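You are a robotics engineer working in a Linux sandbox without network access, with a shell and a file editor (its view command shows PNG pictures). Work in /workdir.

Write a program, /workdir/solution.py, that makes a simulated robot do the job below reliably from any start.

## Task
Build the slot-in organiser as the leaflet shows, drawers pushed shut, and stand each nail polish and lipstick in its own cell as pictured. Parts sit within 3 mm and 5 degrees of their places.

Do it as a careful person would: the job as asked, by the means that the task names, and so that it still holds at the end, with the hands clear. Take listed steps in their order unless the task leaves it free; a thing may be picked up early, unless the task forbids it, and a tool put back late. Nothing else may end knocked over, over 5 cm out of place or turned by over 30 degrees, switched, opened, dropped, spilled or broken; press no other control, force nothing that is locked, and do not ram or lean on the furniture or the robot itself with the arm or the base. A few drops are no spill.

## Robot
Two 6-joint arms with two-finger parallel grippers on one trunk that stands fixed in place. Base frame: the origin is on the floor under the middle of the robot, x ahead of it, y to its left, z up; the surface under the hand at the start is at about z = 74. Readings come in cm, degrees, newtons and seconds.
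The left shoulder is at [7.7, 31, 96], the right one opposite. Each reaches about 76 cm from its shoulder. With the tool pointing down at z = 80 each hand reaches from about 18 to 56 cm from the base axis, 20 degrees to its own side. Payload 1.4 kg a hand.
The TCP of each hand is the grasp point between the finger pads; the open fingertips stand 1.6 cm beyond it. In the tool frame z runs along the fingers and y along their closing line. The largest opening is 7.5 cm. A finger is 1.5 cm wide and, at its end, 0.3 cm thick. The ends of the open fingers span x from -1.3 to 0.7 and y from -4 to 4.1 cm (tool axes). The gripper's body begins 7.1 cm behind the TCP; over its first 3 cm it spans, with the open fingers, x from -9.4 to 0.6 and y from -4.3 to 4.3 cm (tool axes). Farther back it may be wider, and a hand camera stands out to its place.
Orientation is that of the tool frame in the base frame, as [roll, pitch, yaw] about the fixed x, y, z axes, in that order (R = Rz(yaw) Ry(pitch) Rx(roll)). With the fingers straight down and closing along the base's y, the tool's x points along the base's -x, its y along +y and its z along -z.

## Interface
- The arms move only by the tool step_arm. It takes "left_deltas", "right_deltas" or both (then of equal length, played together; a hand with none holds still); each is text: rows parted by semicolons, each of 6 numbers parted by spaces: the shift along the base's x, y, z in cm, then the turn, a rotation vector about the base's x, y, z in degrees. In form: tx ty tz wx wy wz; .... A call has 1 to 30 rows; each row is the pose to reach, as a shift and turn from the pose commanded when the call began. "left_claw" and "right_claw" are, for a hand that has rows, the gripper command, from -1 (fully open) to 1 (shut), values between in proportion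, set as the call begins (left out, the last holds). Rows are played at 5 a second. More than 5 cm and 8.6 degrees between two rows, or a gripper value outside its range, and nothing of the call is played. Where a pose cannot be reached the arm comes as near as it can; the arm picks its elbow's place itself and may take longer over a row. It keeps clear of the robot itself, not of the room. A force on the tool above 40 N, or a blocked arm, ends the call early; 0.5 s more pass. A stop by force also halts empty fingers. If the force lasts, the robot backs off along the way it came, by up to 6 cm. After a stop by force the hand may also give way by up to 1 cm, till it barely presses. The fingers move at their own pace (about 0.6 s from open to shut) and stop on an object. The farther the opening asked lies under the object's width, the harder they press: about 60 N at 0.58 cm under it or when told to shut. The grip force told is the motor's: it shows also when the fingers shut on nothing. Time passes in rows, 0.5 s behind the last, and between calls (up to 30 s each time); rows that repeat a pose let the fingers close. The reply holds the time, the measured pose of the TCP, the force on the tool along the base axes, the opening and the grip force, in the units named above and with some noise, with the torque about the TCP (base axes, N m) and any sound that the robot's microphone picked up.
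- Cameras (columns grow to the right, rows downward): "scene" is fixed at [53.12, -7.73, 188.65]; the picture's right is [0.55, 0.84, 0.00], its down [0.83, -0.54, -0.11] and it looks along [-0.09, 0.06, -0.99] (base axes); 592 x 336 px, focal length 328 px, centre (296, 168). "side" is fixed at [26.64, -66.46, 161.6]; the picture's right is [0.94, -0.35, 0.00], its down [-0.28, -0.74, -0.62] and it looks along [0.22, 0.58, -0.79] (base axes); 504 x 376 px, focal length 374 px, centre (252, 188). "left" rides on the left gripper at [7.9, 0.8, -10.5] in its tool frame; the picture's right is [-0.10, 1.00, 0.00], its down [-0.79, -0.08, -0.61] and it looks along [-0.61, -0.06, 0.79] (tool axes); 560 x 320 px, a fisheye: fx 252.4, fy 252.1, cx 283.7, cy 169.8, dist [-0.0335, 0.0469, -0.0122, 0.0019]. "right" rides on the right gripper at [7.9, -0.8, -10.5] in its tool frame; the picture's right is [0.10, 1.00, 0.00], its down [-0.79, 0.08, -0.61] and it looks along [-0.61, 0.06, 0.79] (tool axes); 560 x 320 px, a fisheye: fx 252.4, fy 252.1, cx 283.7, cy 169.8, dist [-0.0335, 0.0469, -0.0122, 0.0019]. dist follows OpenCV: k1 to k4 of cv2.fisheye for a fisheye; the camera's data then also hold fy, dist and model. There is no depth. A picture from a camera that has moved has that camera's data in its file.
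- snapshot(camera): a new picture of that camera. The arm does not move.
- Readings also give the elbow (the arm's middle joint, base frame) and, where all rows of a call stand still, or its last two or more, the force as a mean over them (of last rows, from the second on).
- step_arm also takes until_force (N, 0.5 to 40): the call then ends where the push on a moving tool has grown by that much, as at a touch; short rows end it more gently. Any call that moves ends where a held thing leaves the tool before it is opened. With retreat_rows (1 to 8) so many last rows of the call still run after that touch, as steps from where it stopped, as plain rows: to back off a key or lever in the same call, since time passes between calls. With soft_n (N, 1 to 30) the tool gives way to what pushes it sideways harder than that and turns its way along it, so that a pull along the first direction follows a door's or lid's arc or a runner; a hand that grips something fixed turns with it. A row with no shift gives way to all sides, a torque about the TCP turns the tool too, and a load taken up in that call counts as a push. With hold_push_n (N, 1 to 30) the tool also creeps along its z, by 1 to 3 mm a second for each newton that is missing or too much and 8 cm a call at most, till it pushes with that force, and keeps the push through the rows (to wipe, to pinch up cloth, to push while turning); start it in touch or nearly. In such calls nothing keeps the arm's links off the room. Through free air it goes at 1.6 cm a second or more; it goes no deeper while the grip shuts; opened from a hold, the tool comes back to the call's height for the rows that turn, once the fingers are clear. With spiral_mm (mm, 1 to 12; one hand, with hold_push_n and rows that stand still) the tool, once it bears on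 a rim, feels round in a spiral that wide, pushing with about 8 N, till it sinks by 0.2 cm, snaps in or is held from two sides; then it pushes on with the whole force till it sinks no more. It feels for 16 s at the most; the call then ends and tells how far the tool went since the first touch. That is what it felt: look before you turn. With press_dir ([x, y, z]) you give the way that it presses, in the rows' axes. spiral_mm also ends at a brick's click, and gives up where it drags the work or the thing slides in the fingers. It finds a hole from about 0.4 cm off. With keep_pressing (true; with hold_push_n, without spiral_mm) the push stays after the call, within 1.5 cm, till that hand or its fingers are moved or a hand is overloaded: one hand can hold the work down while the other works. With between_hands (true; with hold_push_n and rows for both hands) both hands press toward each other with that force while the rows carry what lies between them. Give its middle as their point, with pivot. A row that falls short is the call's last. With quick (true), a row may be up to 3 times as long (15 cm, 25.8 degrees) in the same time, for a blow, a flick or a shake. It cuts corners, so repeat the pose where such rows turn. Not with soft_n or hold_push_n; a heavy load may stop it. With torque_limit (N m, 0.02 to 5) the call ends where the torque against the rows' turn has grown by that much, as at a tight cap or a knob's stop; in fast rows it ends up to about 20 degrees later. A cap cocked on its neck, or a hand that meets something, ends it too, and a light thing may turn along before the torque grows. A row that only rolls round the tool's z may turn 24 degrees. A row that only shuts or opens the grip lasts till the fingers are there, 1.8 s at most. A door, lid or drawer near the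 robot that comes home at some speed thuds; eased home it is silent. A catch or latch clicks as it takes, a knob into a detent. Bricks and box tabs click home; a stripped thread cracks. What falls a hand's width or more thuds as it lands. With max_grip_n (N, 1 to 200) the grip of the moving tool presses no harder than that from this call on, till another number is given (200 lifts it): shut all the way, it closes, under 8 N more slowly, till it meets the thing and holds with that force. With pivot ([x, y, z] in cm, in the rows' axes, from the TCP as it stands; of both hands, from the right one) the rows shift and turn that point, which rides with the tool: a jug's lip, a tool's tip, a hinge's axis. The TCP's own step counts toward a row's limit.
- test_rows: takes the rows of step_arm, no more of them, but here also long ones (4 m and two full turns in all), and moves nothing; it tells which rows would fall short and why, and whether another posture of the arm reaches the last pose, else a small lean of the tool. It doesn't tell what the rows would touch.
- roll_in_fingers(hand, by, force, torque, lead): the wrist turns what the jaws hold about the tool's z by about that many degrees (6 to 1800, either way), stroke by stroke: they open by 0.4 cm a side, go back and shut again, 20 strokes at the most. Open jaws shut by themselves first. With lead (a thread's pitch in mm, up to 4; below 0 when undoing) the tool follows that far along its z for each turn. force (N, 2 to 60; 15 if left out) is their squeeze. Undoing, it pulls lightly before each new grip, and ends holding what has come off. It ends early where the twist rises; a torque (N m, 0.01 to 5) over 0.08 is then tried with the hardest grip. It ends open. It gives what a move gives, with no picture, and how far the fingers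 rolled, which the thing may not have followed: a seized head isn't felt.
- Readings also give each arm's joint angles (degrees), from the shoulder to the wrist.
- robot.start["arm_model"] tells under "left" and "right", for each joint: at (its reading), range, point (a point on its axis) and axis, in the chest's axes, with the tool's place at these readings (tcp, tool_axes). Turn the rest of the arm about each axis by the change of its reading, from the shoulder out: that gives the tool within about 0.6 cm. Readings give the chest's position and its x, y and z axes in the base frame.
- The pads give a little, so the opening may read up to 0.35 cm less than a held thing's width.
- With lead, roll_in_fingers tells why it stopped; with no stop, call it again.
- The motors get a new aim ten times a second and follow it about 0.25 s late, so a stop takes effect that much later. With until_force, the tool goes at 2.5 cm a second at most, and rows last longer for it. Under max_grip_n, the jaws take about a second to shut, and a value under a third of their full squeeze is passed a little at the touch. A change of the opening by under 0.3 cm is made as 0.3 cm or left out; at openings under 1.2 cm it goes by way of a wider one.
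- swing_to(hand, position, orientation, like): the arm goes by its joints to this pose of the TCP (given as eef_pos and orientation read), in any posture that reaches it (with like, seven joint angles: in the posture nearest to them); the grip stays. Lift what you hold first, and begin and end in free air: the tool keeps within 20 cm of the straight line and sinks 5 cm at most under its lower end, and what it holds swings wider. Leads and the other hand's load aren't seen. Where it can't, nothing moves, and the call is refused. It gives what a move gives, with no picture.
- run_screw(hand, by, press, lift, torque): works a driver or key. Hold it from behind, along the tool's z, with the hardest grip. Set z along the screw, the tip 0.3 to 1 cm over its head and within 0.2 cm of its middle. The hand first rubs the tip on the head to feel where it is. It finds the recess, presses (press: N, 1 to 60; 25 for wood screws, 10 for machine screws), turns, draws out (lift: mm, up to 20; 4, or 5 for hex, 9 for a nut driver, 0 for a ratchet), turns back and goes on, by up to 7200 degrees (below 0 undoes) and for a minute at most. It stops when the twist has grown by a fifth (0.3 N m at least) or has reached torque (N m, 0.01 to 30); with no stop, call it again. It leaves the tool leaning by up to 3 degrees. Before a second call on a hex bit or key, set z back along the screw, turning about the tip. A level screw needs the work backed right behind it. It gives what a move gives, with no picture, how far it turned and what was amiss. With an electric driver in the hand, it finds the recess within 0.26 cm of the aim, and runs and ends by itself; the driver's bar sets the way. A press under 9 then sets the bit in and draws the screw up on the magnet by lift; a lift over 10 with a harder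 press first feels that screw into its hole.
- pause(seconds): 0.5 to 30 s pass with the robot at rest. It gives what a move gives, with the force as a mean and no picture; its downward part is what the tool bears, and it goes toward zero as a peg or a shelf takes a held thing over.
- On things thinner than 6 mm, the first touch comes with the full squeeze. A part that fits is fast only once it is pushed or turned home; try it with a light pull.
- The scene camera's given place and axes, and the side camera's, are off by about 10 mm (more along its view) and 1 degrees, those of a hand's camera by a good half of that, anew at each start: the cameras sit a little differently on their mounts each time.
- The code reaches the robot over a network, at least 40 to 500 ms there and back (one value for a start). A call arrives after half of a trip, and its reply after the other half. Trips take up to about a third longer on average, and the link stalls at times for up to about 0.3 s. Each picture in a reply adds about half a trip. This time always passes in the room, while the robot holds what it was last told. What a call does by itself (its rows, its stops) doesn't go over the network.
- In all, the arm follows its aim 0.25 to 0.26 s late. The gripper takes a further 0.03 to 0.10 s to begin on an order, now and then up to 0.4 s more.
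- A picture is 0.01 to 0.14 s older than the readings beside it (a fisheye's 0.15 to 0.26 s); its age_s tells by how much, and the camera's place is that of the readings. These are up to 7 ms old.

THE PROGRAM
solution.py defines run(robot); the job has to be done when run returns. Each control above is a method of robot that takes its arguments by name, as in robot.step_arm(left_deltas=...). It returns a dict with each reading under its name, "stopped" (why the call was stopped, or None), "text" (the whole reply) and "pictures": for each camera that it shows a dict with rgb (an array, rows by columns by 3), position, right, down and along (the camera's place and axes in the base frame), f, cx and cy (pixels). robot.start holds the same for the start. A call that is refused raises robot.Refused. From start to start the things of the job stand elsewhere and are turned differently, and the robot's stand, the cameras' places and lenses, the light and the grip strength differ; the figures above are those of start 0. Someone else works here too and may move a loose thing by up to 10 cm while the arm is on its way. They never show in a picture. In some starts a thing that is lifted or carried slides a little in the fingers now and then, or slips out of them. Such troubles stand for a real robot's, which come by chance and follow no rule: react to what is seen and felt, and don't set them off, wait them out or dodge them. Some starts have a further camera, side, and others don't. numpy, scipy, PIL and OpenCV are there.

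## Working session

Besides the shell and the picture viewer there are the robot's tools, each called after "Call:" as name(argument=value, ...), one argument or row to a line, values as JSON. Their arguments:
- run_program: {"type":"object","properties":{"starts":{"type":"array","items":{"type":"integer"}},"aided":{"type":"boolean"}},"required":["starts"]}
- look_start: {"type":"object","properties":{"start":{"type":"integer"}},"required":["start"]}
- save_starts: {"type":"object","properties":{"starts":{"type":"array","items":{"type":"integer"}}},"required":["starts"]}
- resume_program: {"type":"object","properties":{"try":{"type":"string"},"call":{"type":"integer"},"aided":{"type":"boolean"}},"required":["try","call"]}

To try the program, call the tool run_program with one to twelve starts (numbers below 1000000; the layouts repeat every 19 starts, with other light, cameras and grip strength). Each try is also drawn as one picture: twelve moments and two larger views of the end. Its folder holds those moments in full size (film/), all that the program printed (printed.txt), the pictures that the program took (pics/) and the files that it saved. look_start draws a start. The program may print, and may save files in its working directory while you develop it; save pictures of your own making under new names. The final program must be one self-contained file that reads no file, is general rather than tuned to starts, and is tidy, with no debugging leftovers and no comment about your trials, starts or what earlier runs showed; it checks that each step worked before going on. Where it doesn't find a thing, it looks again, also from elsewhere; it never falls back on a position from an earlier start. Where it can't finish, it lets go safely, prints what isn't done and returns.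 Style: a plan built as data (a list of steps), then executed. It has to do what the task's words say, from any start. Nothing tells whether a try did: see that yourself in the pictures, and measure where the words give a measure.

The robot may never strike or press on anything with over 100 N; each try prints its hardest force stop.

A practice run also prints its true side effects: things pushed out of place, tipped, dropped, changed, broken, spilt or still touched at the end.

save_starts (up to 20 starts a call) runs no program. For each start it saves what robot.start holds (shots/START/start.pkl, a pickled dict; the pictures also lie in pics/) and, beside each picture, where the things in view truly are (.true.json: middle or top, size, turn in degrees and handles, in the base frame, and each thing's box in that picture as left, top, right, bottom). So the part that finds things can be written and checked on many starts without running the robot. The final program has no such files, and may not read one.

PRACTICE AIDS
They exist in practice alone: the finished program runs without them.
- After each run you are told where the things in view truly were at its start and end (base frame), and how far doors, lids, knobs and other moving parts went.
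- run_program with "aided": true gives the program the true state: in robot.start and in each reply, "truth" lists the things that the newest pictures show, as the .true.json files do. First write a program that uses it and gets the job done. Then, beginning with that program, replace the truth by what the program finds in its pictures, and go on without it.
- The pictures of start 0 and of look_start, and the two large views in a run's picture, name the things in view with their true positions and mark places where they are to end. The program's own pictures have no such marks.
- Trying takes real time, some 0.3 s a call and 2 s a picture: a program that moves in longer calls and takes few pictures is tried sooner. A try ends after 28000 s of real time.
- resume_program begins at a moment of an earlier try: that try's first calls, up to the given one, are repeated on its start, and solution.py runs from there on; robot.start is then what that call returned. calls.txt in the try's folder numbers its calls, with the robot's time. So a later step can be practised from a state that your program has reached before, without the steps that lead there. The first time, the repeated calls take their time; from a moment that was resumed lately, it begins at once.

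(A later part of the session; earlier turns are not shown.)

```bash
cd /workdir && cat src/72_motion* src/75_survey* src/80_strokes*
```

```text
# ----------------------------------------------------------------------------------------------
# Ways through the room, and places to look from
# ----------------------------------------------------------------------------------------------

LIFTS = sorted(itertools.product((0, 4, 8, 13, 19), repeat=2), key=sum)
ARMS_APART, CLEARANCE = 7.5, 3.0
ASTRAY = np.array([(2.3 * math.cos(angle), 2.3 * math.sin(angle), 0, 0) for angle in np.arange(8) * math.pi / 4])
AIMS = np.array([turn(z=bearing) @ turn(y=tilt) @ turn(z=roll) @ DOWN for bearing in range(0, 360, 20)
                 for tilt in (10, 25, 40, 55, 70, 82) for roll in range(0, 360, 30)])


class NoWay(Failed):
    """A move that was not begun, for want of a clear way."""


def by_joints(arm, waypoints):
    """True poses, a few degrees of the joints apart, through some waypoints."""
    joints = [np.clip(arm.solve(arm.reading(T))[0], *LIMITS.T) for T in waypoints]
    poses = []
    for a, b in zip(joints, joints[1:]):
        count = math.ceil(np.abs((b - a) / (3, 3, 3, 5, 5, 8)).max() - 1e-3)
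        poses += [arm.true(arm.links(q)[0]) for q in np.linspace(a, b, count + 1)[1:]]
    return poses or [waypoints[-1]]


def between_arms(world, arm, poses):
    """The gap to the other arm at each pose."""
    other = world.other(arm)
    balls = other.laden(other.T)
    return np.array([gaps_to_balls(arm.laden(T), balls).min() for T in poses])


def detours(arm, start, goal):
    """Waypoints to try between two poses: lifts first, then the tucked posture, then ways round at random."""
    def beside(T, way):
        return arm.within_reach(pose(way) @ T) if np.any(way) else T

    for up, down in LIFTS:
        yield [beside(start, up * UP), beside(goal, down * UP)]
    tucked = np.r_[arm.solve(arm.aim)[0][0] / 2 + arm.solve(goal)[0][0] / 2, REST[1:]]
    for lift in (0, 5, 12):
        yield [beside(start, lift * UP), arm.true(arm.links(tucked)[0]), beside(goal, lift * UP)]
    for first, second in np.random.default_rng(0).normal(5 * UP, 7, (50, 2, 3)):
        yield [beside(start, first), beside(goal, second * (0.5, 0.5, 1))]


def route(world, arm, goal, alone):
    """The lowest way to a pose that keeps well clear of everything, or else the clearest; None if all touch."""
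    def gaps(poses):
        gap = world.gaps(np.vstack([arm.laden(T) for T in poses])).reshape(len(poses), -1).min(1)
        return gap if alone else np.minimum(gap, between_arms(world, arm, poses) - ARMS_APART + CLEARANCE)

    start, best = arm.true(arm.aim), (-np.inf, None)
    ends = gaps([start, goal])
    for count, way in enumerate(detours(arm, start, goal)):
        if best[0] > 0 or best[1] and count > len(LIFTS) + 2:
            break
        poses = by_joints(arm, [start, *way, goal])
        gone = cdist([T[:3, 3] for T in poses], [start[:3, 3], goal[:3, 3]])
        gap, wanted = gaps(poses), np.minimum(CLEARANCE, (ends + 0.3 * gone).min(1)) - 0.25
        if (gap > np.minimum(0.4, wanted)).all() and (gap - wanted).min() > best[0]:
            best = ((gap - wanted).min(), poses)
    return best[1]


def travel(world, arm, goal):
    """Takes a hand to a pose by a clear way; an empty other hand makes room."""
    other = world.other(arm)
    poses = route(world, arm, goal, alone=not other.holds and not resting(other))
    if not poses:
        raise NoWay(f"no clear way for the {arm.name} hand")
    make_room(world, arm, poses)
    arm.trim *= 0.5
    world.glide(arm, poses, 3.0, 7.0, learning=0)


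def approach(world, arm, T):
    """Takes a hand towards a pose. After a long way without a look it stops as far above it as it takes to be off
    sideways without touching anything."""
    def safe(stage):
        return world.gaps_to_things((arm.laden(stage) + ASTRAY[:, None]).reshape(-1, 4)).min() > 0.3

    stages = [arm.within_reach(shift(z=lift) @ T) for lift in (0, 2, 4, 6, 8, 10)]
    far = apart(arm.true(arm.seen_at), T)
    stages = filter(safe, stages) if far[0] > 10 or far[1] > 25 else iter(stages)
    travel(world, arm, next(stages, arm.within_reach(T)))


def resting(arm):
    return np.abs(arm.joints - REST).max() < 5


def rest(world, arm):
    if not resting(arm):
        poses = route(world, arm, arm.true(arm.links(REST)[0]), alone=False)
        if not poses:
            raise NoWay(f"no clear way back for the {arm.name} hand")
        world.move(arm, poses, 3.0, 7.0, rest=2)


def make_room(world, arm, poses):
    """Sends the other hand to its rest if it is close to where this one is going to work."""
    if not world.other(arm).holds and between_arms(world, arm, poses).min() < ARMS_APART + 1:
        rest(world, world.other(arm))


def vantages(world, arm, points, far=24.0, height=50.0, across=None, spare=()):
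    """Poses, with their costs, from which a hand's camera sees points from about this far and this many degrees
    above, if it can along a level direction, and that leave room for the other hand at some spare poses."""
    target, other, hand = points.mean(0), world.other(arm), hand_balls(OPEN)
    poses = np.vstack([pose(target) @ AIMS @ shift(0.45 * d - 7.9, 0, 10.5 - 0.89 * d)
                       for d in far + np.array([-3, 2, 8, 15])])
    sight, joints = target - (poses @ arm.mount)[:, :3, 3], arm.solve(poses)[0]
    distance = np.linalg.norm(sight, axis=1)
    costs = strain(arm, poses) + np.abs(distance - far) / 6 + np.abs(joints[:, 5] - arm.joints[5]) / 200
    costs += ((np.arcsin(-sight[:, 2] / distance) / RAD - height) / 20) ** 2 + np.maximum(joints[:, 0] - 45, 0) / 10
    if across is not None:
        costs += 2.5 * (1 - np.abs(unit(sight[:, :2]) @ unit(across[:2])))
    screens = [(thing.shape, thing.T) for thing in world.near(target, 10)]
    order, busy, found = np.argsort(costs)[:np.isfinite(costs).sum()], np.zeros((0, 4)), []
    if other.holds or len(spare):
        screens.append((Gripper(other.opening), other.T))
        busy = np.vstack([other.laden(T) for T in [other.T, *spare]])
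        for ball in hand[hand[:, 3] > 2]:
            spots = np.c_[poses[order, :3, :3] @ ball[:3] + poses[order, :3, 3], np.full(len(order), ball[3])]
            order = order[gaps_to_balls(spots, busy) > ARMS_APART + 0.5]
    for k in order[:400][world.room(poses[order[:400]], hand) > 3]:
        if len(found) < 60 and not (len(busy) and gaps_to_balls(arm.balls(poses[k], OPEN), busy).min() < ARMS_APART + 0.5):
            eye = (poses[k] @ arm.mount)[:3, 3]
            hidden = np.any([shape.hides(apply(inv(T), eye), apply(inv(T), points)) for shape, T in screens], 0)
            found.append((costs[k] + 5 * np.mean(hidden), arm, poses[k]))
    return found


def look_from(world, arms, points, **wishes):
    """Takes the hand that does it best to a place from which it sees points."""
    places, tried = [place for arm in arms for place in vantages(world, arm, points, **wishes)], []
    for _, arm, T in sorted(places, key=lambda place: place[0]):
        if len(tried) < 6 and all(apart(T, U)[0] > 6 for U in tried):
            tried.append(T)
            try:
                travel(world, arm, T)
            except (NoWay, Blocked):
                continue
            if not arm.holds:
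                world.grip(arm, OPEN)
            return arm
    raise NoWay("there is no place to look from")


# ----------------------------------------------------------------------------------------------
# Finding the things
# ----------------------------------------------------------------------------------------------

FOUND = 1.0


def stances(thing):
    """The ways in which a thing may rest, each with the yaws at which its outline differs."""
    if isinstance(thing.shape, Round):
        return [(np.eye(4), [0])] + [(resting_on(thing, turn(y=90)), range(0, 360, 15))] * thing.upset
    if thing.name in RAILS:
        tilts = [(roll, 0) for roll in range(0, 180, 30)] + [(90, -22), (90, 22)]
        return [(resting_on(thing, turn(y=pitch) @ turn(x=roll)), range(0, 180, 12)) for roll, pitch in tilts]
    return [(np.eye(4), range(0, 90 if thing.shape is DRAWER else 180, 10))]


def resting_on(thing, turned):
    """The pose of a thing that is turned and rests on the ground, with its middle over the origin."""
    return pose(-np.r_[apply(turned, thing.middle)[:2], apply(turned, corners(thing.shape.hull))[:, 2].min()]) @ turned


def top_points(thing):
    points = apply(thing.T, corners(thing.shape.hull) * (1.02, 1.02, 1.05))
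    return points[np.argsort(points[:, 2])[4:]]


def searching(world, picture, T, but=()):
    """A search in which the things already known are accounted for."""
    search = Search(world, picture, T)
    for thing in world.known() + world.fixtures:
        if thing.shape not in (TRAY, RACK) and not any(thing is other or thing.rides_on(other) for other in but):
            search.claim(thing)
    return search


def pick_out(search, thing, least=FOUND, **where):
    """Looks for a thing in a picture, and takes over its pose if it shows well enough."""
    merit, T = search.find(thing, stances(thing), **where) or (0, None)
    if merit > least:
        thing.put(None, T, FALLEN if thing.upset else ROUGH)
        search.claim(thing)
    return merit > least


def alike(thing, T):
    """The poses at which a thing has much the same outline as at T."""
    if thing.shape is DRAWER:
        return [T @ about((0, 0.79, 0), angle * UP) for angle in range(0, 360, 90)]
    axes = np.eye(3) if thing.name in RAILS else [UP] if thing.shape in (BASE, DECK, RACK) else [(1, 0, 0)] * thing.upset
    return [T] + [T @ about(thing.middle, 180 * np.array(axis)) for axis in axes]


def decisive(marks):
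    """Whether the marks of how a thing may face leave one way only."""
    second, first = np.sort(marks)[-2:]
    return second < 0.08 < first or second < -0.08


def read_scene(world):
    """Finds the table, the trays, what else stands there and the parts in the fixed camera's picture."""
    picture = world.picture("scene", balance=True)
    search, rack, tray = Search(world, picture, picture.T), world["rack"], world["tray"]
    cells = search.table()
    world.top, world.left.wall = ConvexHull(cells).equations, float(cells[:, 1].max())
    world.right.wall = world.left.wall - TABLE_LENGTH
    if not (pick_out(search, rack, 0.6) and pick_out(search, tray, 0.6)):
        raise Failed("the trays are not to be seen")
    if len(search.share("wood", rack)) > len(search.share("wood", tray)):
        rack.at, tray.at = tray.at, rack.at
    if np.sum(search.share("white", rack)[:, 1]) < 0:
        rack.at = rack.at @ turn(z=180)
    for name, (_, x, y) in RAILS.items():
        world[name].put(rack, shift(x, y, TRAY_FLOOR), RAILED)
    world.fixtures = search.fixtures()
    search = searching(world, picture, picture.T, but=[world[name] for name in RAILS])
    pick_out(search, world["deck"], near=tray.centre, within=20)
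    for thing in world.things.values():
        if thing.at is None:
            pick_out(search, thing)


def inspect(world, thing, height=52):
    """Looks at a thing whose place is roughly known with a hand's camera, and finds where and which way round it
    stands. Gives the search in that picture, or None if the thing does not show there."""
    far, before = 22 + 0.4 * np.ptp(thing.shape.hull, axis=0).max(), thing.at
    arm = look_from(world, [arm for arm in world.arms if not arm.holds], top_points(thing), far=far, height=height,
                    across=thing.T[:3, 1] if thing.shape is DECK else None)
    picture = world.hand_picture(arm, balance=True)
    riders = [other for other in world.known() if other.rides_on(thing)]
    search = Search(world, picture, arm.T @ arm.mount)
    for other in world.known():
        if other is not thing and other.shape is thing.shape:
            search.claim(other)
    figure = Thing(thing.name, BUILT) if world["deck"].on is thing else thing
    found, sights = search.find(figure, stances(thing), near=thing.centre, within=14), []
    for T in [before] + [min(alike(thing, T), key=lambda each: apart(each, before)[1]) for T in (found or ())[1:]]:
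        thing.put(None, T, ROUGH)
        sight = sighting(world, {arm: picture}, [thing] + riders)
        sights.append((sight.merit(), T, sight))
    _, T, sight = max(sights, key=lambda each: each[0])
    thing.put(None, T, ROUGH)
    if thing.shape in (BASE, DECK, DRAWER) and not riders:
        search, poses = searching(world, picture, sight.views[arm].T, but=[thing]), alike(thing, sight.nodes[thing].T)
        marks = np.array([search.facing(thing, T) for T in poses])
        if not decisive(marks):
            thing.put(None, before, ROUGH)
            return None
        sight.nodes[thing].T = poses[np.argmax(marks)]
        thing.put(None, sight.nodes[thing].T, ROUGH)
    earlier = min(alike(thing, before), key=lambda each: apart(each, thing.at)[1])
    if (np.array(apart(earlier, thing.at)) < (5, 10)).all():
        thing.put(None, earlier, ROUGH / (1, 1, 1, 1, 1, 4))
    if not sight.settle().settle().adopt().sure(thing):
        thing.put(None, before, ROUGH)
        return None
    return searching(world, picture, arm.T @ arm.mount)


def search_from(world, thing, points, **wishes):
    """A search for a thing in the picture of a free hand that looks at points, and is placed by what else it sees."""
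    arm = look_from(world, [arm for arm in world.arms if not arm.holds], points, **wishes)
    picture, before, thing.at = world.hand_picture(arm), thing.at, None
    sighting(world, {arm: picture}, world.near(points.mean(0), 9, 30)).adopt()
    thing.at = before
    return searching(world, picture, arm.T @ arm.mount, but=[thing])


def examine(world, thing):
    """Finds how an upset thing lies near where it is taken to be, from pictures taken at several heights. Tells whether
    it shows there."""
    views = []
    for height in (72, 42, 57, 30, 80):
        views.append(search_from(world, thing, top_points(thing), far=26 if views else 32, height=height))
        found = [each for view in views[-2:] for each in view.finds(thing, stances(thing), thing.centre, 25, set(views) - {view})]
        merit, T = max(found, key=lambda each: each[0], default=(0, None))
        if merit < FOUND:
            if len(views) > 1:
                return False
            continue
        if thing.stands(T):
            thing.upset = False
            thing.put(None, T, ROUGH)
            return True
        poses, shares = zip(*(views[-1].fitted(thing, U, views[:-1]) for U in alike(thing, T)))
        marks = np.array([sum(view.facing(thing, U) for view in views) for U in poses])
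        best = np.argmax(shares + np.clip(marks, -0.3, 0.3))
        thing.put(None, poses[best], ALOFT / 2.5)
        if len(views) > 1 and shares[best] > 0.5 and (thing.name in [*RAILS, *POLISHES] or decisive(marks)):
            return True
    return False


def searches(world, thing):
    """Searches for a thing: in the fixed camera's picture, then with the hands all over the table."""
    for arm in world.arms:
        if not arm.holds:
            rest(world, arm)
    picture = world.picture("scene")
    yield searching(world, picture, pose(world.scene_shift) @ picture.T, but=[thing])
    spots = np.array([(x, y, TABLE + 2) for x in (36, 56) for y in range(-60, 61, 20)])
    for point in sorted(spots, key=lambda each: 0 if thing.at is None else np.linalg.norm(each - thing.centre)):
        try:
            yield search_from(world, thing, point + corners(box(-8, 8, -8, 8, 0, 0)), far=32, height=60)
        except NoWay:
            continue


def locate(world, thing):
    """Finds a loose thing: near where it is taken to be, or else anywhere. Gives the search that showed it."""
    def close_look(*heights):
        if thing.upset:
            return examine(world, thing)
        return next(filter(None, (inspect(world, thing, height) for height in heights)), None)

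    found = thing.at is not None and close_look(52, 35, 70)
    for search in () if found else searches(world, thing):
        found = pick_out(search, thing) and close_look(52, 35)
        if found:
            break
    if not found:
        raise Failed(f"the {thing.name} is nowhere to be seen")
    return found


def survey(world):
    """Sets up the cameras and finds every part."""
    for arm in world.arms:
        if not world.calibrate(arm, [(arm.lens, arm.opening)]):
            world.calibrate(arm, [(world.picture(arm.name), arm.opening)])
        world.move(arm, by_joints(arm, [arm.T, arm.links(REST)[0]]), 3.0, 7.0)
    read_scene(world)
    seen, shifts = [], []
    for thing in map(world.things.get, ["rack", "deck", "base"] + DRAWERS):
        before = None if thing in seen or thing.at is None else thing.centre
        search = locate(world, thing)
        seen.append(thing)
        if before is not None:
            shifts.append((thing.centre - before + world.scene_shift) * (1, 1, 0))
        change, world.scene_shift = np.median(shifts, 0) - world.scene_shift, np.median(shifts, 0)
        world.top[:, 2] -= world.top[:, :2] @ change[:2]
        for arm in world.arms:
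            arm.wall += change[1]
        for other in world.known() + world.fixtures:
            if other not in seen and other.on is None:
                other.at = pose(change) @ other.at
        for other in world.things.values():
            if other.at is None and pick_out(search, other):
                seen.append(other)
    for thing in world.things.values():
        if thing.at is None:
            locate(world, thing)
    world.rack_home = world["rack"].T


# ----------------------------------------------------------------------------------------------
# How each part is worked into its place. Poses, pushes (N) and spots are in the axes of that place.
# ----------------------------------------------------------------------------------------------

# The part goes to a pose and pushes there at one of its spots, while it is shaken by so much along and about its
# axes; afterwards that spot has to lie under a height. The first stroke of each list is in free air and is lined up
# by sight.
Stroke = collections.namedtuple("Stroke", "at push spot rows shake under",
                                defaults=((0, 0, 0), (0, 0, 0), 5, (0, 0, 0, 0, 0, 0), np.inf))


def back_panel_strokes(end, face):
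    """A lower corner finds the groove, slides to its end, and the rest of the edge follows it down."""
    corner = np.array([10.1 * end, 0.3 * face, 0])
    tilted, pitched = about(corner, (-6 * face, 4 * end, 0)), about(corner, (0, 4 * end, 0))
    return [Stroke(shift(-0.45 * end, -0.3 * face, 1.5) @ tilted),
            Stroke(shift(-0.45 * end, -0.3 * face, 0.7) @ tilted, (0, 0, -1.2), corner),
            Stroke(shift(-0.45 * end, 0.15 * face, 0.4) @ tilted, (0, 0.8 * face, -1.2), corner, 8),
            Stroke(shift(-0.2 * end, 0, 0.1) @ pitched, (0.8 * end, 0, -1.2), corner, 6, under=0.55),
            Stroke(shift(0.1 * end, 0, 0) @ about(corner, (0, 2.6 * end, 0)), (1.0 * end, 0, -1.5), corner, 6),
            Stroke(shift(0.1 * end, 0, 0), (1.0 * end, 0, -3), (0, 0, 0), 12, (0, 0, 0, 2, 0, 1)),
            Stroke(np.eye(4), (0, 0, -5), (0, 0, 0), 10, (0.1, 0, 0, 1, 0, 0.5))]


def side_panel_strokes(end, face):
    """The panel's body finds the back panel's slot, sinks to its floor, and slides forward till its own slot drops
    over the back panel."""
    joint = np.array([GROOVE_Y - SIDE_Y, 0, 0])
    edge = np.array([2.6, 0.3 * face, 0])
    rolled, pitched = about(edge, (-6 * face, 0, 0)), about(joint, (0, 8, 0))
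    return [Stroke(shift(1.0, -0.3 * face, 6.7) @ rolled),
            Stroke(shift(1.0, -0.3 * face, 6.0) @ rolled, (0, 0, -1.0), edge),
            Stroke(shift(1.0, 0.15 * face, 5.8) @ rolled, (0, 1.2 * face, -1.0), edge, 8),
            Stroke(shift(1.0, 0, 5.3), (0, 0, -1.0), edge, 10, (0, 0.15, 0, 1.5, 0, 1), under=5.7),
            Stroke(shift(0.9, 0, 2.9) @ pitched, (0, 0, -0.8), joint, 8, under=3.4),
            Stroke(shift(-0.35, 0, 2.8) @ pitched, (-0.8, 0, -0.8), joint, 14),
            Stroke(shift(0, 0, 2.3), (0, 0, -1.0), joint, 14, (0.1, 0.15, 0, 1.5, 0, 0), under=2.7),
            Stroke(shift(0, 0, 0.7), (0, 0, -1.2), (0, 0, 0), 10, (0, 0, 0, 1, 1, 0), under=1.3),
            Stroke(np.eye(4), (0, 0, -1.2), (0, 0, 0), 24, (0.15, 0, 0, 1, 1, 2.5)),
            Stroke(np.eye(4), (0, 0, -5), (0, 0, 0), 8, (0, 0, 0, 0.7, 0.7, 0.5))]


def deck_strokes(end, face):
    """The front tips of the side panels find their grooves one after the other, and the grooves' ends; then the
    deck comes down on the back panel."""
    tip, front = np.array([GROOVE_X * end, -4.4, 0]), np.array([0, -4.4, 0])
    tilted, pitched = about(tip, (4, 4 * end, 0)), about(front, (4, 0, 0))
    return [Stroke(shift(0.3 * end, -0.5, 1.3) @ tilted),
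            Stroke(shift(0.3 * end, -0.5, 0.45) @ tilted, (0, 0, -1.2), tip),
            Stroke(shift(-0.25 * end, -0.5, 0.3) @ tilted, (-1.2 * end, 0, -1.2), tip, 10),
            Stroke(shift(0, -0.5, 0.15) @ pitched, (0, 0, -1.5), front, 20, (0.2, 0, 0, 0, 0, 0)),
            Stroke(shift(0, 0.1, 0.1) @ pitched, (0, 1.2, -1.2), front, 10),
            Stroke(np.eye(4), (0, 0.5, -2), (0, 2, 0), 24, (0, 0.2, 0, 0, 0, 0.7)),
            Stroke(np.eye(4), (0, 0, -5), (0, 1, 0), 10, (0.1, 0.1, 0, 1, 0.7, 0.4))]


def long_divider_strokes(end, face):
    """One end dips into the well and finds its notch from inside; then the other end is shaken into its own."""
    tip = np.array([8.85 * end, 0, 0])
    pitched = about(tip, (0, 6 * end, 0))
    return [Stroke(shift(-0.8 * end, 0, 3.0) @ pitched),
            Stroke(shift(-0.8 * end, 0, 1.4) @ pitched),
            Stroke(shift(0.05 * end, 0, 1.4) @ pitched, (1.2 * end, 0, 0), tip + UP, 20, (0, 0.3, 0, 0, 0, 0)),
            Stroke(shift(0.05 * end, 0, 1.4), (1.5 * end, 0, -1), tip, 24, (0, 0, 0, 0, 0, 2)),
            Stroke(np.eye(4), (0, 0, -1.5), (0, 0, 0), 10, (0, 0, 0, 2, 1, 0.5)),
            Stroke(np.eye(4), (0, 0, -5), (0, 0, 0), 6)]


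def short_divider_strokes(end, face):
    """The divider's body finds the long divider's slot; one end dips and finds its notch, and the other follows."""
    edge, tip = np.array([0.9 * end, 0.2 * face, 0]), np.array([4.15 * end, 0, 0])
    rolled, pitched = about(edge, (-7 * face, 0, 0)), about(edge, (0, 8 * end, 0))
    return [Stroke(shift(-0.9 * end, -0.2 * face, 3.7) @ rolled),
            Stroke(shift(-0.9 * end, -0.2 * face, 2.9) @ rolled, (0, 0, -1.2), edge),
            Stroke(shift(-0.9 * end, 0.15 * face, 2.7) @ rolled, (0, 1.2 * face, -1.2), edge, 8),
            Stroke(shift(-0.9 * end, 0, 2.1) @ pitched, (0, 0, -1.2), edge, 10, (0, 0.15, 0, 1.5, 0, 1), under=2.7),
            Stroke(shift(0, 0, 2.1) @ pitched, (1.2 * end, 0, 0), tip + UP, 20, (0, 0, 0, 0, 0, 3)),
            Stroke(shift(0, 0, 1.3), (1.0 * end, 0, -1.2), (0, 0, 0), 14, (0, 0, 0, 1.5, 0, 1.5)),
            Stroke(shift(0, 0, 0.5), (0, 0, -1.2), (0, 0, 0), 16, (0.2, 0, 0, 1.5, 1.5, 0)),
            Stroke(np.eye(4), (0, 0, -5), (0, 0, 0), 8, (0, 0, 0, 1, 1, 1))]


def drawer_strokes(end, face):
    """The drawer's rear edge is set on the base's lip under the deck; one corner leads into the bay and finds its
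    side; then the drawer slides in as far as the fingers allow."""
    heel, corner = np.array([0, 4.9, 0]), np.array([4.1 * end, 4.9, 0])
    raised, askew = about(heel, (9, 0, 0)), about(corner, (0, 0, 5 * end))
    return [Stroke(shift(0, -11, 0.6)),
            Stroke(shift(-0.35 * end, -8.55, 0.6) @ raised, (0, 0.2, 0), heel, 10),
            Stroke(shift(-0.35 * end, -8.5, 0.05) @ raised, (0, 0.3, -0.6), heel),
            Stroke(shift(-0.35 * end, -8.3, -0.05) @ askew, (0, 0.2, -0.6), heel, 6),
            Stroke(shift(-0.35 * end, -7.65, -0.05) @ askew, (0, 0.3, -0.5), heel),
            Stroke(shift(0.15 * end, -7.65, -0.05) @ askew, (0.8 * end, 0.2, -0.5), corner, 6),
            Stroke(shift(0.1 * end, -7.3, -0.05), (0.6 * end, 0.5, -0.5), heel, 14, (0.2, 0, 0, 0, 0, 0)),
            Stroke(shift(0, -6.0, 0), (0, 0.5, -0.3), heel, 10, (0.15, 0, 0, 0, 0, 1)),
            Stroke(shift(0, -3.2, 0), (0, 0.5, 0), heel, 12, (0, 0, 0, 0, 0, 1))]


def bottle_strokes(end, face):
    return [Stroke(shift(z=3.8)), Stroke(shift(z=0.7), rows=7), Stroke(np.eye(4), (0, 0, -1.3), rows=7)]


STROKES = {BACK: back_panel_strokes, SIDE: side_panel_strokes, DECK: deck_strokes, LONG: long_divider_strokes,
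           SHORT: short_divider_strokes, DRAWER: drawer_strokes,
           **{SHAPES[name]: bottle_strokes for name in POLISHES + LIPSTICKS}}


def variants(shape):
    """The lists of strokes for a part, with either end and either face leading."""
    ends = (1, -1) if isinstance(shape, Solid) else (1,)
    faces = (1,) if shape in (DECK, LONG, DRAWER) else ends
    return [STROKES[shape](end, face) for end in ends for face in faces]


def courses(shape):
    return [[stroke.at for stroke in strokes] for strokes in variants(shape)]


def stations(shape):
    """A rough course: where a part is, untilted, at the first and at the last of its strokes."""
    strokes = STROKES[shape](0, 0)
    return [[pose(strokes[0].at[:3, 3]), strokes[-1].at]]


def place_on_base(name):
    parent, at = PLACES[name]
    return at if parent == "base" else place_on_base(parent) @ at
```

```bash
cd /workdir && cat src/82_handling* src/83_rescue*
```

```text
# ----------------------------------------------------------------------------------------------
# Taking, dragging and setting down
# ----------------------------------------------------------------------------------------------

LIFTED = [[shift(z=2), np.eye(4)]]


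class Lost(Failed):
    """A thing is not where it was taken to be."""

    def __init__(self, thing):
        super().__init__(f"the {thing.name} is not where it was")
        self.thing = thing


def company(world, *things):
    """These things, what carries them, and their neighbours."""
    group = list(things) + world.near(things[-1].centre, 7)
    for thing in group:
        if isinstance(thing.on, Thing):
            group.append(thing.on)
    return list(dict.fromkeys(group))


def behold(world, arms, *things):
    """Looks at things and their neighbours; the things have to show."""
    sight = world.look(arms, company(world, *things)).adopt()
    for thing in reversed(things):
        if not sight.sure(thing, pieces=8):
            raise Lost(thing)
    return sight


def hover(world, arm, thing, at):
    """Brings a hand to a pose given in a thing's axes, by sight."""
    for _ in range(3):
        if arm.slack(arm.reading(thing.T @ at)) < 0:
            raise NoWay(f"the {thing.name} is just out of reach")
        world.glide(arm, [thing.T @ at])
        behold(world, [arm], thing)
        if apart(arm.T, thing.T @ at)[0] < 0.6:
            break


def reach_for(world, arm, thing, ways, grip, up=UP, press=0.0, shut=0.0):
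    """Brings the open fingers round a thing from one of its sides, to a grip, both given in its axes; presses them down
    with so many newtons and shuts them. Gives the hand's pose before they shut."""
    top = (corners(thing.shape.hull) @ up).max()
    if thing.shape is RACK:
        top = TRAY_FLOOR + (3 if world["middle divider"].on is thing else RAIL)
    closing = unit(grip[:3, 1] - up * (grip[:3, 1] @ up))
    back = unit(closing * (grip[:3, 2] @ closing) - grip[:3, 2])
    depth = (top - apply(grip, TIP * UP) @ up + 0.5) / (back @ up) + 0.3
    make_room(world, arm, [thing.T @ grip])
    approach(world, arm, shift(z=1.5) @ thing.T @ pose((depth + 2.5) * back) @ grip)
    thing.unsettle(STANDING)
    behold(world, [arm], thing)
    world.grip(arm, ways.opening)
    for aside in (0, 0.2, -0.2):
        hover(world, arm, thing, pose(depth * back + aside * closing) @ grip)
        poses = [thing.T @ pose(far * back + aside * closing) @ grip for far in (depth - 0.6, 0)]
        above = thing.T[:3, :3] @ up
        world.move(arm, poses, 0.6, push=-press * above, spot=TIP * UP)
        before = arm.T
        if (arm.read - arm.aim)[:3, 3] @ above < 0.45:
            world.grip(arm, shut)
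            if -min(0.45, ways.width * 0.6) < arm.opening - ways.width < 0.35 + 0.8 * abs(grip[:3, 1] @ up):
                return before
            world.grip(arm, ways.opening)
        world.move(arm, [pose(thing.T[:3, :3] @ back * depth) @ arm.T])
        thing.unsettle(STANDING)
        thing.spread = np.maximum(thing.spread, LEANING * (thing.on is world["rack"]))
    thing.missed.append(grip)
    raise Failed(f"the fingers did not shut on the {thing.name}")


def seize(world, thing, hold):
    """Shuts a hand on a thing, which it then holds."""
    arm, ways = hold.arm, hold.ways
    grip, at = hold.take @ ways.taken[hold.index, hold.slant], ways.spots[hold.index]
    press = 1.5 * (thing.upset and ways is not GRASPS[thing.shape])
    before = reach_for(world, arm, thing, ways, grip, (hold.take @ at)[:3, 2], press)
    miss = offset(thing.T @ grip, before) * (1, 0, 1, 0, 1, 0)
    thing.put(arm, inv(ways.held[hold.index] @ step(miss)), IN_HAND, at, ways)
    arm.holds = thing


def pick(world, thing, hold):
    """Takes a thing and draws it clear of what it stood on or in."""
    seated = thing.rides_on(world["base"])
    seize(world, thing, hold)
    if seated:
        withdraw(world, hold.arm)
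    else:
        world.move(hold.arm, [pose(0.9 * ((thing.T @ thing.pivot)[:3, 2] + UP)) @ hold.arm.T], 0.5)


def slipped(arm):
    """Whether what a hand is taken to hold has left its fingers."""
    return arm.holds is not None and arm.opening < arm.holds.ways.width * 0.4


def seat_of(world, thing):
    parent, at = PLACES[thing.name]
    return world[parent].T @ at


def way_out(thing):
    return np.array([0, -1.0, 0]) if thing.shape is DRAWER else UP


def withdraw(world, arm):
    """Draws a held part straight out of its place, to where its strokes begin."""
    thing, seat = arm.holds, seat_of(world, arm.holds)
    back = np.abs(way_out(thing)) * (variants(thing.shape)[0][0].at - inv(seat) @ thing.T)[:3, 3]
    world.move(arm, [pose(seat[:3, :3] @ back) @ arm.T], 0.5)


def let_go(world, arm, on, at, spread):
    """Opens the fingers round what they hold, which now rests at a pose on something, and draws them back."""
    thing, ways, arm.holds = arm.holds, arm.holds.ways, None
    thing.put(on, at, spread)
    world.grip(arm, ways.width + 1.2)
    world.move(arm, [drawn_back(arm.T)], 0.8)


def drawn_back(T):
    return shift(z=0.7) @ T @ shift(z=-3.3)


def parking_spots(world, thing):
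    """Free places for a part on the table or on the tray, the best first, with their costs. The spot at which it is held
    faces up."""
    stance = resting_on(thing, pose(R=thing.pivot[:3, :3].T))
    outline = apply(stance, corners(thing.shape.hull))[:, :2]
    margin = 0.9 if tilt_of(stance) < 1 else 3.0
    low, high = outline.min(0) - margin, outline.max(0) + margin
    radius = min(2.5, (high - low).min() / 2)
    marks = [np.linspace(a + radius, b - radius, math.ceil((b - a - 2 * radius) / 4 - 1e-6) + 1) for a, b in zip(low, high)]
    feet = np.array([(x, y, 1, radius) for x, y in itertools.product(*marks)])
    yaws = [0] if thing.stands(stance) else range(0, 360, 30)
    spots = np.array([flat(x, y, z, yaw) for x in range(26, 66, 2) for y in range(-70, 70, 2)
                      for z in [world.floor((x, y, TABLE))] for yaw in yaws])
    balls, tray = np.vstack([moved(T, feet) for T in spots]), world["tray"]
    gaps = [gaps_to_boxes(balls, other.T, other.shape.hull[None]) for other in world.known() + world.fixtures
            if other not in (thing, tray) and not other.held]
    gaps += [cKDTree(world.kept_free[:, :3]).query(balls[:, :3])[0] - radius - 1, world.on_table(balls) - 3.5]
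    inside = (tray.shape.hull[1, :2] - np.abs(apply(inv(tray.T), balls[:, :3])[:, :2])).min(1)
    gaps += [4 * (np.where(balls[:, 2] > TABLE + 1.25, inside, -inside) - radius)]
    gap = np.min(gaps, 0).reshape(len(spots), -1).min(1)
    spots, gap = spots[gap > 1], gap[gap > 1]
    costs = 6 / gap + 0.04 * np.linalg.norm(spots[:, :3, 3] - thing.centre, axis=1)
    best = np.argsort(costs)[:1500]
    return spots[best] @ stance, costs[best]


def onward(world, thing, spots):
    """The costs of carrying a part on from each of some places to where it belongs."""
    ways, goal = GRASPS[thing.shape], world.site @ place_on_base(thing.name)
    costs = [giving(arm, ways, spots, LIFTED).min(1) + giving(arm, ways, goal, stations(thing.shape)).min(0) + ways.costs
             for arm in world.arms]
    return np.minimum(np.min(costs, (0, 2)), 12 + 0.2 * np.linalg.norm(spots[:, :3, 3] - goal[:3, 3], axis=1))


def park(world, thing):
    """Sets a part down at a free place from which it can be taken to where it belongs."""
    if thing.upset:
        take_up(world, thing)
    ways, (spots, costs) = thing.ways, parking_spots(world, thing)
    costs += onward(world, thing, spots)
    if thing.held:
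        poses = spots[:, None] @ ways.turns @ inv(thing.at)
        now = crowding(world, strain(thing.on, poses, 2), poses, ways.width + 1.2, [thing])
        spots, costs = spots @ ways.turns[now.argmin(1)], costs + now.min(1)
    else:
        costs += np.min([giving(arm, ways, spots, LIFTED).min(1) + taking(arm, ways, thing.T).min((0, 2)) + ways.costs
                         for arm in world.arms], (0, 2))
    for T in spots[np.argsort(costs)[:min(8, np.isfinite(costs).sum())]]:
        hold = None if thing.held else choose(world, thing, T, LIFTED)
        if hold:
            pick(world, thing, hold)
        if thing.held:
            return set_down(world, thing.on, T @ hold.give if hold else T)
    raise Failed(f"no free place for the {thing.name}")


def set_down(world, arm, T):
    thing = arm.holds
    approach(world, arm, shift(z=2) @ T @ inv(thing.at))
    world.look([arm], company(world, thing)).adopt()
    world.move(arm, [shift(z=0.4) @ T @ inv(thing.at)], 0.6)
    world.move(arm, [T @ inv(thing.at)], 0.15, push=-1.5 * UP)
    world.relax(arm)
    thing.upset = tilt_of(T) > 1
    let_go(world, arm, None, levelled(thing.T, T, thing.middle), ROUGH / 2)
    behold(world, [arm], thing)


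def in_the_way(world, balls, margin=1.0):
    return [thing for thing in world.small() if gaps_to_boxes(balls, thing.T, thing.shape.hull[None]).min() < margin]


def clear(world, balls, but=()):
    """Parks the bottles and drawers that stand among some balls."""
    kept, world.kept_free = world.kept_free, np.vstack([world.kept_free, balls])
    try:
        for thing in in_the_way(world, balls):
            if thing not in but:
                park(world, thing)
    finally:
        world.kept_free = kept


def glide_path(start, goal, via=None, long_way=False):
    """Poses on the table from one to another: straight, or by a point at which all the turning is done."""
    angle = wrap(yaw_of(goal) - yaw_of(start))
    angle -= long_way * math.copysign(360, angle)
    marks = [np.r_[start[:2, 3], 0], np.r_[goal[:2, 3], angle]]
    if via is not None:
        marks[1:1] = [np.r_[via, 0], np.r_[via, angle]]
    rows = [marks[0]]
    for a, b in zip(marks, marks[1:]):
        rows += list(np.linspace(a, b, math.ceil(np.linalg.norm((b - a) / (2.5, 2.5, 12))) + 1)[1:])
    return np.array([flat(x, y, TABLE, yaw_of(start) + yaw) for x, y, yaw in rows])


def drags(world, thing, path, crowded):
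    """The cheapest series of grips that drag a thing along a path: their cost, and for each the arm, the grip and
    the poses."""
    ways, but = GRASPS[thing.shape], [thing, world["middle divider"]] + world.small()
    grips = ways.taken.reshape(-1, 4, 4)
    fixed = (ways.costs[:, None] + ways.slant_costs).ravel() + shyness(thing, grips)
    poses = path[:, None] @ grips
    costs = np.array([strain(arm, poses, 1.5) + fixed for arm in world.arms])
    if crowded:
        costs[costs > np.sort(costs, axis=2)[:, :, 150:151]] = np.inf
        costs = np.array([crowding(world, each, shift(z=0.9) @ poses, ways.opening, but) for each in costs])
    plans = {len(path) - 1: (0.0, [])}
    for first in reversed(range(len(path) - 1)):
        worst, plans[first] = np.maximum.accumulate(costs[:, first:], axis=1), (np.inf, [])
        for last in range(first + 1, len(path)):
            side, k = np.unravel_index(np.argmin(worst[:, last - first]), worst[:, 0].shape)
            cost = 3 + worst[side, last - first, k] + plans[last][0]
            if cost < plans[first][0]:
                plans[first] = (cost, [(world.arms[side], grips[k], path[first:last + 1])] + plans[last][1])
    return plans[0]


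def drag(world, thing, arm, grip, path, pull):
    """Pinches a lip or a rail of a thing and slides it along a path, pulling with so many newtons."""
    riders = [other for other in world.small() if world.floor(other.centre) > TABLE and thing.shape is RACK
              and (np.abs(apply(inv(thing.T), other.centre)[:2]) < thing.shape.hull[1, :2]).all()]
    swept = [moved(T, thing.balls) for T in path]
    hand = np.vstack([moved(T @ grip @ shift(z=-back), hand_balls(OPEN / 2)) for T in path for back in (0, 3)])
    first = len(hand) // len(path)
    clear(world, np.vstack(swept + [hand]), but=set(riders) - set(in_the_way(world, hand[:first], 0.5)))
    riders = [other for other in riders if other.T[2, 3] > TABLE + 0.25]
    press, shut = (3.5, GRASPS[RACK].width - 0.22) if thing.shape is RACK else (1.0, 0.0)
    reach_for(world, arm, thing, thing.ways, grip, UP, press, shut)
    before, held = thing.T, inv(arm.T) @ thing.T
    way = pull * unit(path[-1][:3, 3] - path[0][:3, 3])
    try:
        world.move(arm, [T @ inv(held) for T in path[1:]], 0.9, 3.5, push=way - press * UP, spot=TIP * UP)
    finally:
        now = arm.T @ held
        thing.put(None, flat(*now[:2, 3], TABLE, yaw_of(now)), ROUGH / 2)
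        for other in riders:
            other.put(None, thing.T @ inv(before) @ other.T, ROUGH / 2)
        world.relax(arm)
        world.grip(arm, thing.ways.opening)
        world.move(arm, [arm.within_reach(shift(z=1.5) @ arm.T @ shift(z=-4))])
    behold(world, [arm], thing)


# ----------------------------------------------------------------------------------------------
# Taking up what has fallen
# ----------------------------------------------------------------------------------------------

MEETINGS = np.vstack([shift(x, y, z) @ AIMS for x in (35, 43) for y in range(-20, 21, 8) for z in (87, 93, 100)])


def hand_at(T, hold):
    """Balls round the hand as it comes to take a thing that stands at T."""
    grip = T @ hold.take @ hold.ways.taken[hold.index, hold.slant]
    return np.vstack([moved(grip @ shift(z=-back), hand_balls(hold.ways.opening)) for back in (0, 3, 6)])


def take_up(world, thing):
    """Takes up a thing that lies in any way. What hinders that is moved first, or else the thing is drawn out."""
    for _ in range(4):
        hold = choose_rescue(world, thing, thing.T)
        if hold:
            return pick(world, thing, hold)
        hold = choose_rescue(world, thing, thing.T, world.small())
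        if hold:
            clear(world, hand_at(thing.T, hold), but=[thing])
        else:
            draw_out(world, thing)
    raise Failed(f"the {thing.name} cannot be taken up")


def slides(world, thing):
    """Free ways to slide a thing along and across itself, with one corner at most: the shifts at their steps."""
    along = unit(thing.T[:3, 2 if isinstance(thing.shape, Round) else 0] * (1, 1, 0))
    strides, but = 2.5 * np.array([along, np.cross(UP, along)]), [thing] + world.small()
    least = min(0.0, world.room(thing.T[None], thing.balls, but)[0]) - 0.25

    def onwards(way, stride):
        for _ in range(9):
            way = way + [way[-1] + stride]
            T = pose(way[-1]) @ thing.T
            if world.room(T[None], thing.balls, but)[0] < least or world.on_table(apply(T, thing.middle)) < 6:
                return
            yield way

    for first, second in (strides, strides[::-1]):
        for way in [*onwards([np.zeros(3)], first), *onwards([np.zeros(3)], -first)]:
            yield from [way, *onwards(way, second), *onwards(way, -second)]


def draw_out(world, thing):
    """Presses the shut fingertips on a thing that lies and slides it to where it can be taken up."""
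    top = pose(thing.centre + np.ptp(thing.shape.hull, axis=0).min() / 2 * UP)
    tips = np.array([grasp(top @ shift(z=0.65 * math.sin(lean * RAD)), yaw, side * lean)
                     for yaw in range(0, 360, 30) for lean in (0, 15, 30, 45) for side in (-1, 1)])
    plans = []
    for way in sorted(slides(world, thing), key=len):
        if len(plans) > 12:
            break
        hold = choose_rescue(world, thing, pose(way[-1]) @ thing.T, world.small())
        poses = np.array([pose(at) @ tips for at in way])
        for arm in world.arms if hold else ():
            costs = crowding(world, strain(arm, poses, 2), shift(z=0.5) @ poses, 0.0, [thing] + world.small()).max(0)
            costs += 4 * (1 + tips[:, 2, 2]) + shyness(thing, inv(thing.T) @ tips)
            if np.isfinite(costs.min()):
                plans.append((hold.cost + costs.min() + 0.6 * len(way), arm, tips[costs.argmin()], way))
    if not plans:
        raise Failed(f"the {thing.name} lies out of reach")
    _, arm, T, way = min(plans, key=lambda plan: plan[0])
    swept = np.vstack([moved(T, hand_balls(0.0)), moved(thing.T, thing.balls)])
    clear(world, np.vstack([moved(pose(at), swept) for at in way]), but=[thing])
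    at, sinking = inv(thing.T) @ T, min(1.0, top[2, 3] - TABLE - 0.5)
    approach(world, arm, shift(z=5) @ T)
    behold(world, [arm], thing)
    world.grip(arm, 0)
    hover(world, arm, thing, inv(thing.T) @ shift(z=1.5) @ thing.T @ at)
    T = thing.T @ at
    world.move(arm, [T], 0.4, push=-4.5 * UP, spot=TIP * UP)
    thing.missed.append(at)
    world.lost.append(thing)
    for k in range(1, len(way)):
        world.move(arm, [pose(way[k] - sinking * k / len(way) * UP) @ T], 0.7, rest=0,
                   push=way[k] - way[k - 1] - 4.5 * UP, spot=TIP * UP)
    world.relax(arm)
    thing.put(None, pose((arm.T - T)[:3, 3]) @ thing.T, FALLEN)
    world.move(arm, [arm.within_reach(shift(z=4) @ arm.T)])
    locate(world, thing)
    world.lost.remove(thing)


def padded(opening):
    """Balls round a hand with half of the room that the robot keeps between its hands."""
    balls = hand_balls(opening)
    return np.c_[balls[:, :3], balls[:, 3] + np.where(balls[:, 3] > 1.5, 2.75, 1.0)]


def handovers(world, thing):
    """Ways for the other hand to take over a held thing, the best first. A grasp that does not serve at the thing's
    place is a step to one that does."""
    taker, standard, holds = world.other(thing.on), GRASPS[thing.shape], []
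    first = moved(inv(thing.at), padded(thing.ways.width + 0.6))
    for ways in [standard] + RESCUES[thing.shape]:
        grips, second = ways.turns[:, None] @ ways.held, padded(ways.opening)
        second = np.vstack([second, second - (0, 0, 4, 0)])
        gaps = np.array([[gaps_to_balls(moved(T, second), first).min() for T in row] for row in grips])
        take = np.full(gaps.shape + ways.slant_costs.shape[1:], np.inf)
        take[..., take.shape[2] // 2] = np.where(gaps > -0.6, 3 * ramp(gaps, 1.5, -0.6) + shyness(thing, grips), np.inf)
        give = np.full(gaps.shape, 25.0)
        if ways is standard:
            give = giving(taker, ways, seat_of(world, thing), courses(thing.shape))
            give = crowding(world, give, seat_of(world, thing) @ grips, ways.width + 1.2, [thing])
            give = np.minimum(give, 30 if thing.name in RAILS else 12)
        for _ in range(3):
            holds.append(cheapest(taker, ways, take, give))
            take[:, max(0, holds[-1].index - 2):holds[-1].index + 3] = np.inf
    return sorted((hold for hold in holds if np.isfinite(hold.cost)), key=lambda hold: hold.cost)


def meeting(world, thing, hold):
    """The pose at which a hand offers what it holds to the other, or None."""
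    giver, taker = thing.on, hold.arm
    offers = MEETINGS @ inv(thing.at @ hold.take @ hold.ways.held[hold.index])
    costs = sum(strain(arm, poses @ shift(z=-back), margin=1.5) for back in (0, 7)
                for arm, poses in ((giver, offers), (taker, MEETINGS)))
    over_base = ramp(np.linalg.norm(MEETINGS[:, :2, 3] - world["base"].centre[:2], axis=1), 16, 8)
    costs += 0.08 * MEETINGS[:, 2, 3] + 2 * over_base + np.random.default_rng(thing.losses).uniform(0, 0.5, len(costs))
    for k in np.argsort(costs)[:min(600, np.isfinite(costs).sum())]:
        a = giver.laden(offers[k])
        b = np.vstack([taker.balls(MEETINGS[k] @ shift(z=-back), OPEN) for back in (0, 7)])
        links = min(gaps_to_balls(a[a[:, 3] > 4], b).min(), gaps_to_balls(b[b[:, 3] > 4], a).min())
        if links > 9.5 and world.gaps(np.vstack([a, b])).min() > CLEARANCE:
            return offers[k]
    return None


def hand_over(world, thing):
    """Passes a held thing to the other hand; where that cannot be done, lays it down."""
    giver, width = thing.on, thing.ways.width
    for hold in handovers(world, thing):
        offer = meeting(world, thing, hold)
        if offer is not None:
            break
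    else:
        return park(world, thing)
    travel(world, giver, offer)
    thing.spread = PINCHED
    behold(world, [giver], thing)
    thing.spread = ALOFT
    seize(world, thing, hold)
    giver.holds = None
    world.grip(giver, width + 1.2)
    world.move(giver, [giver.T @ shift(z=-7)], 0.8)
```

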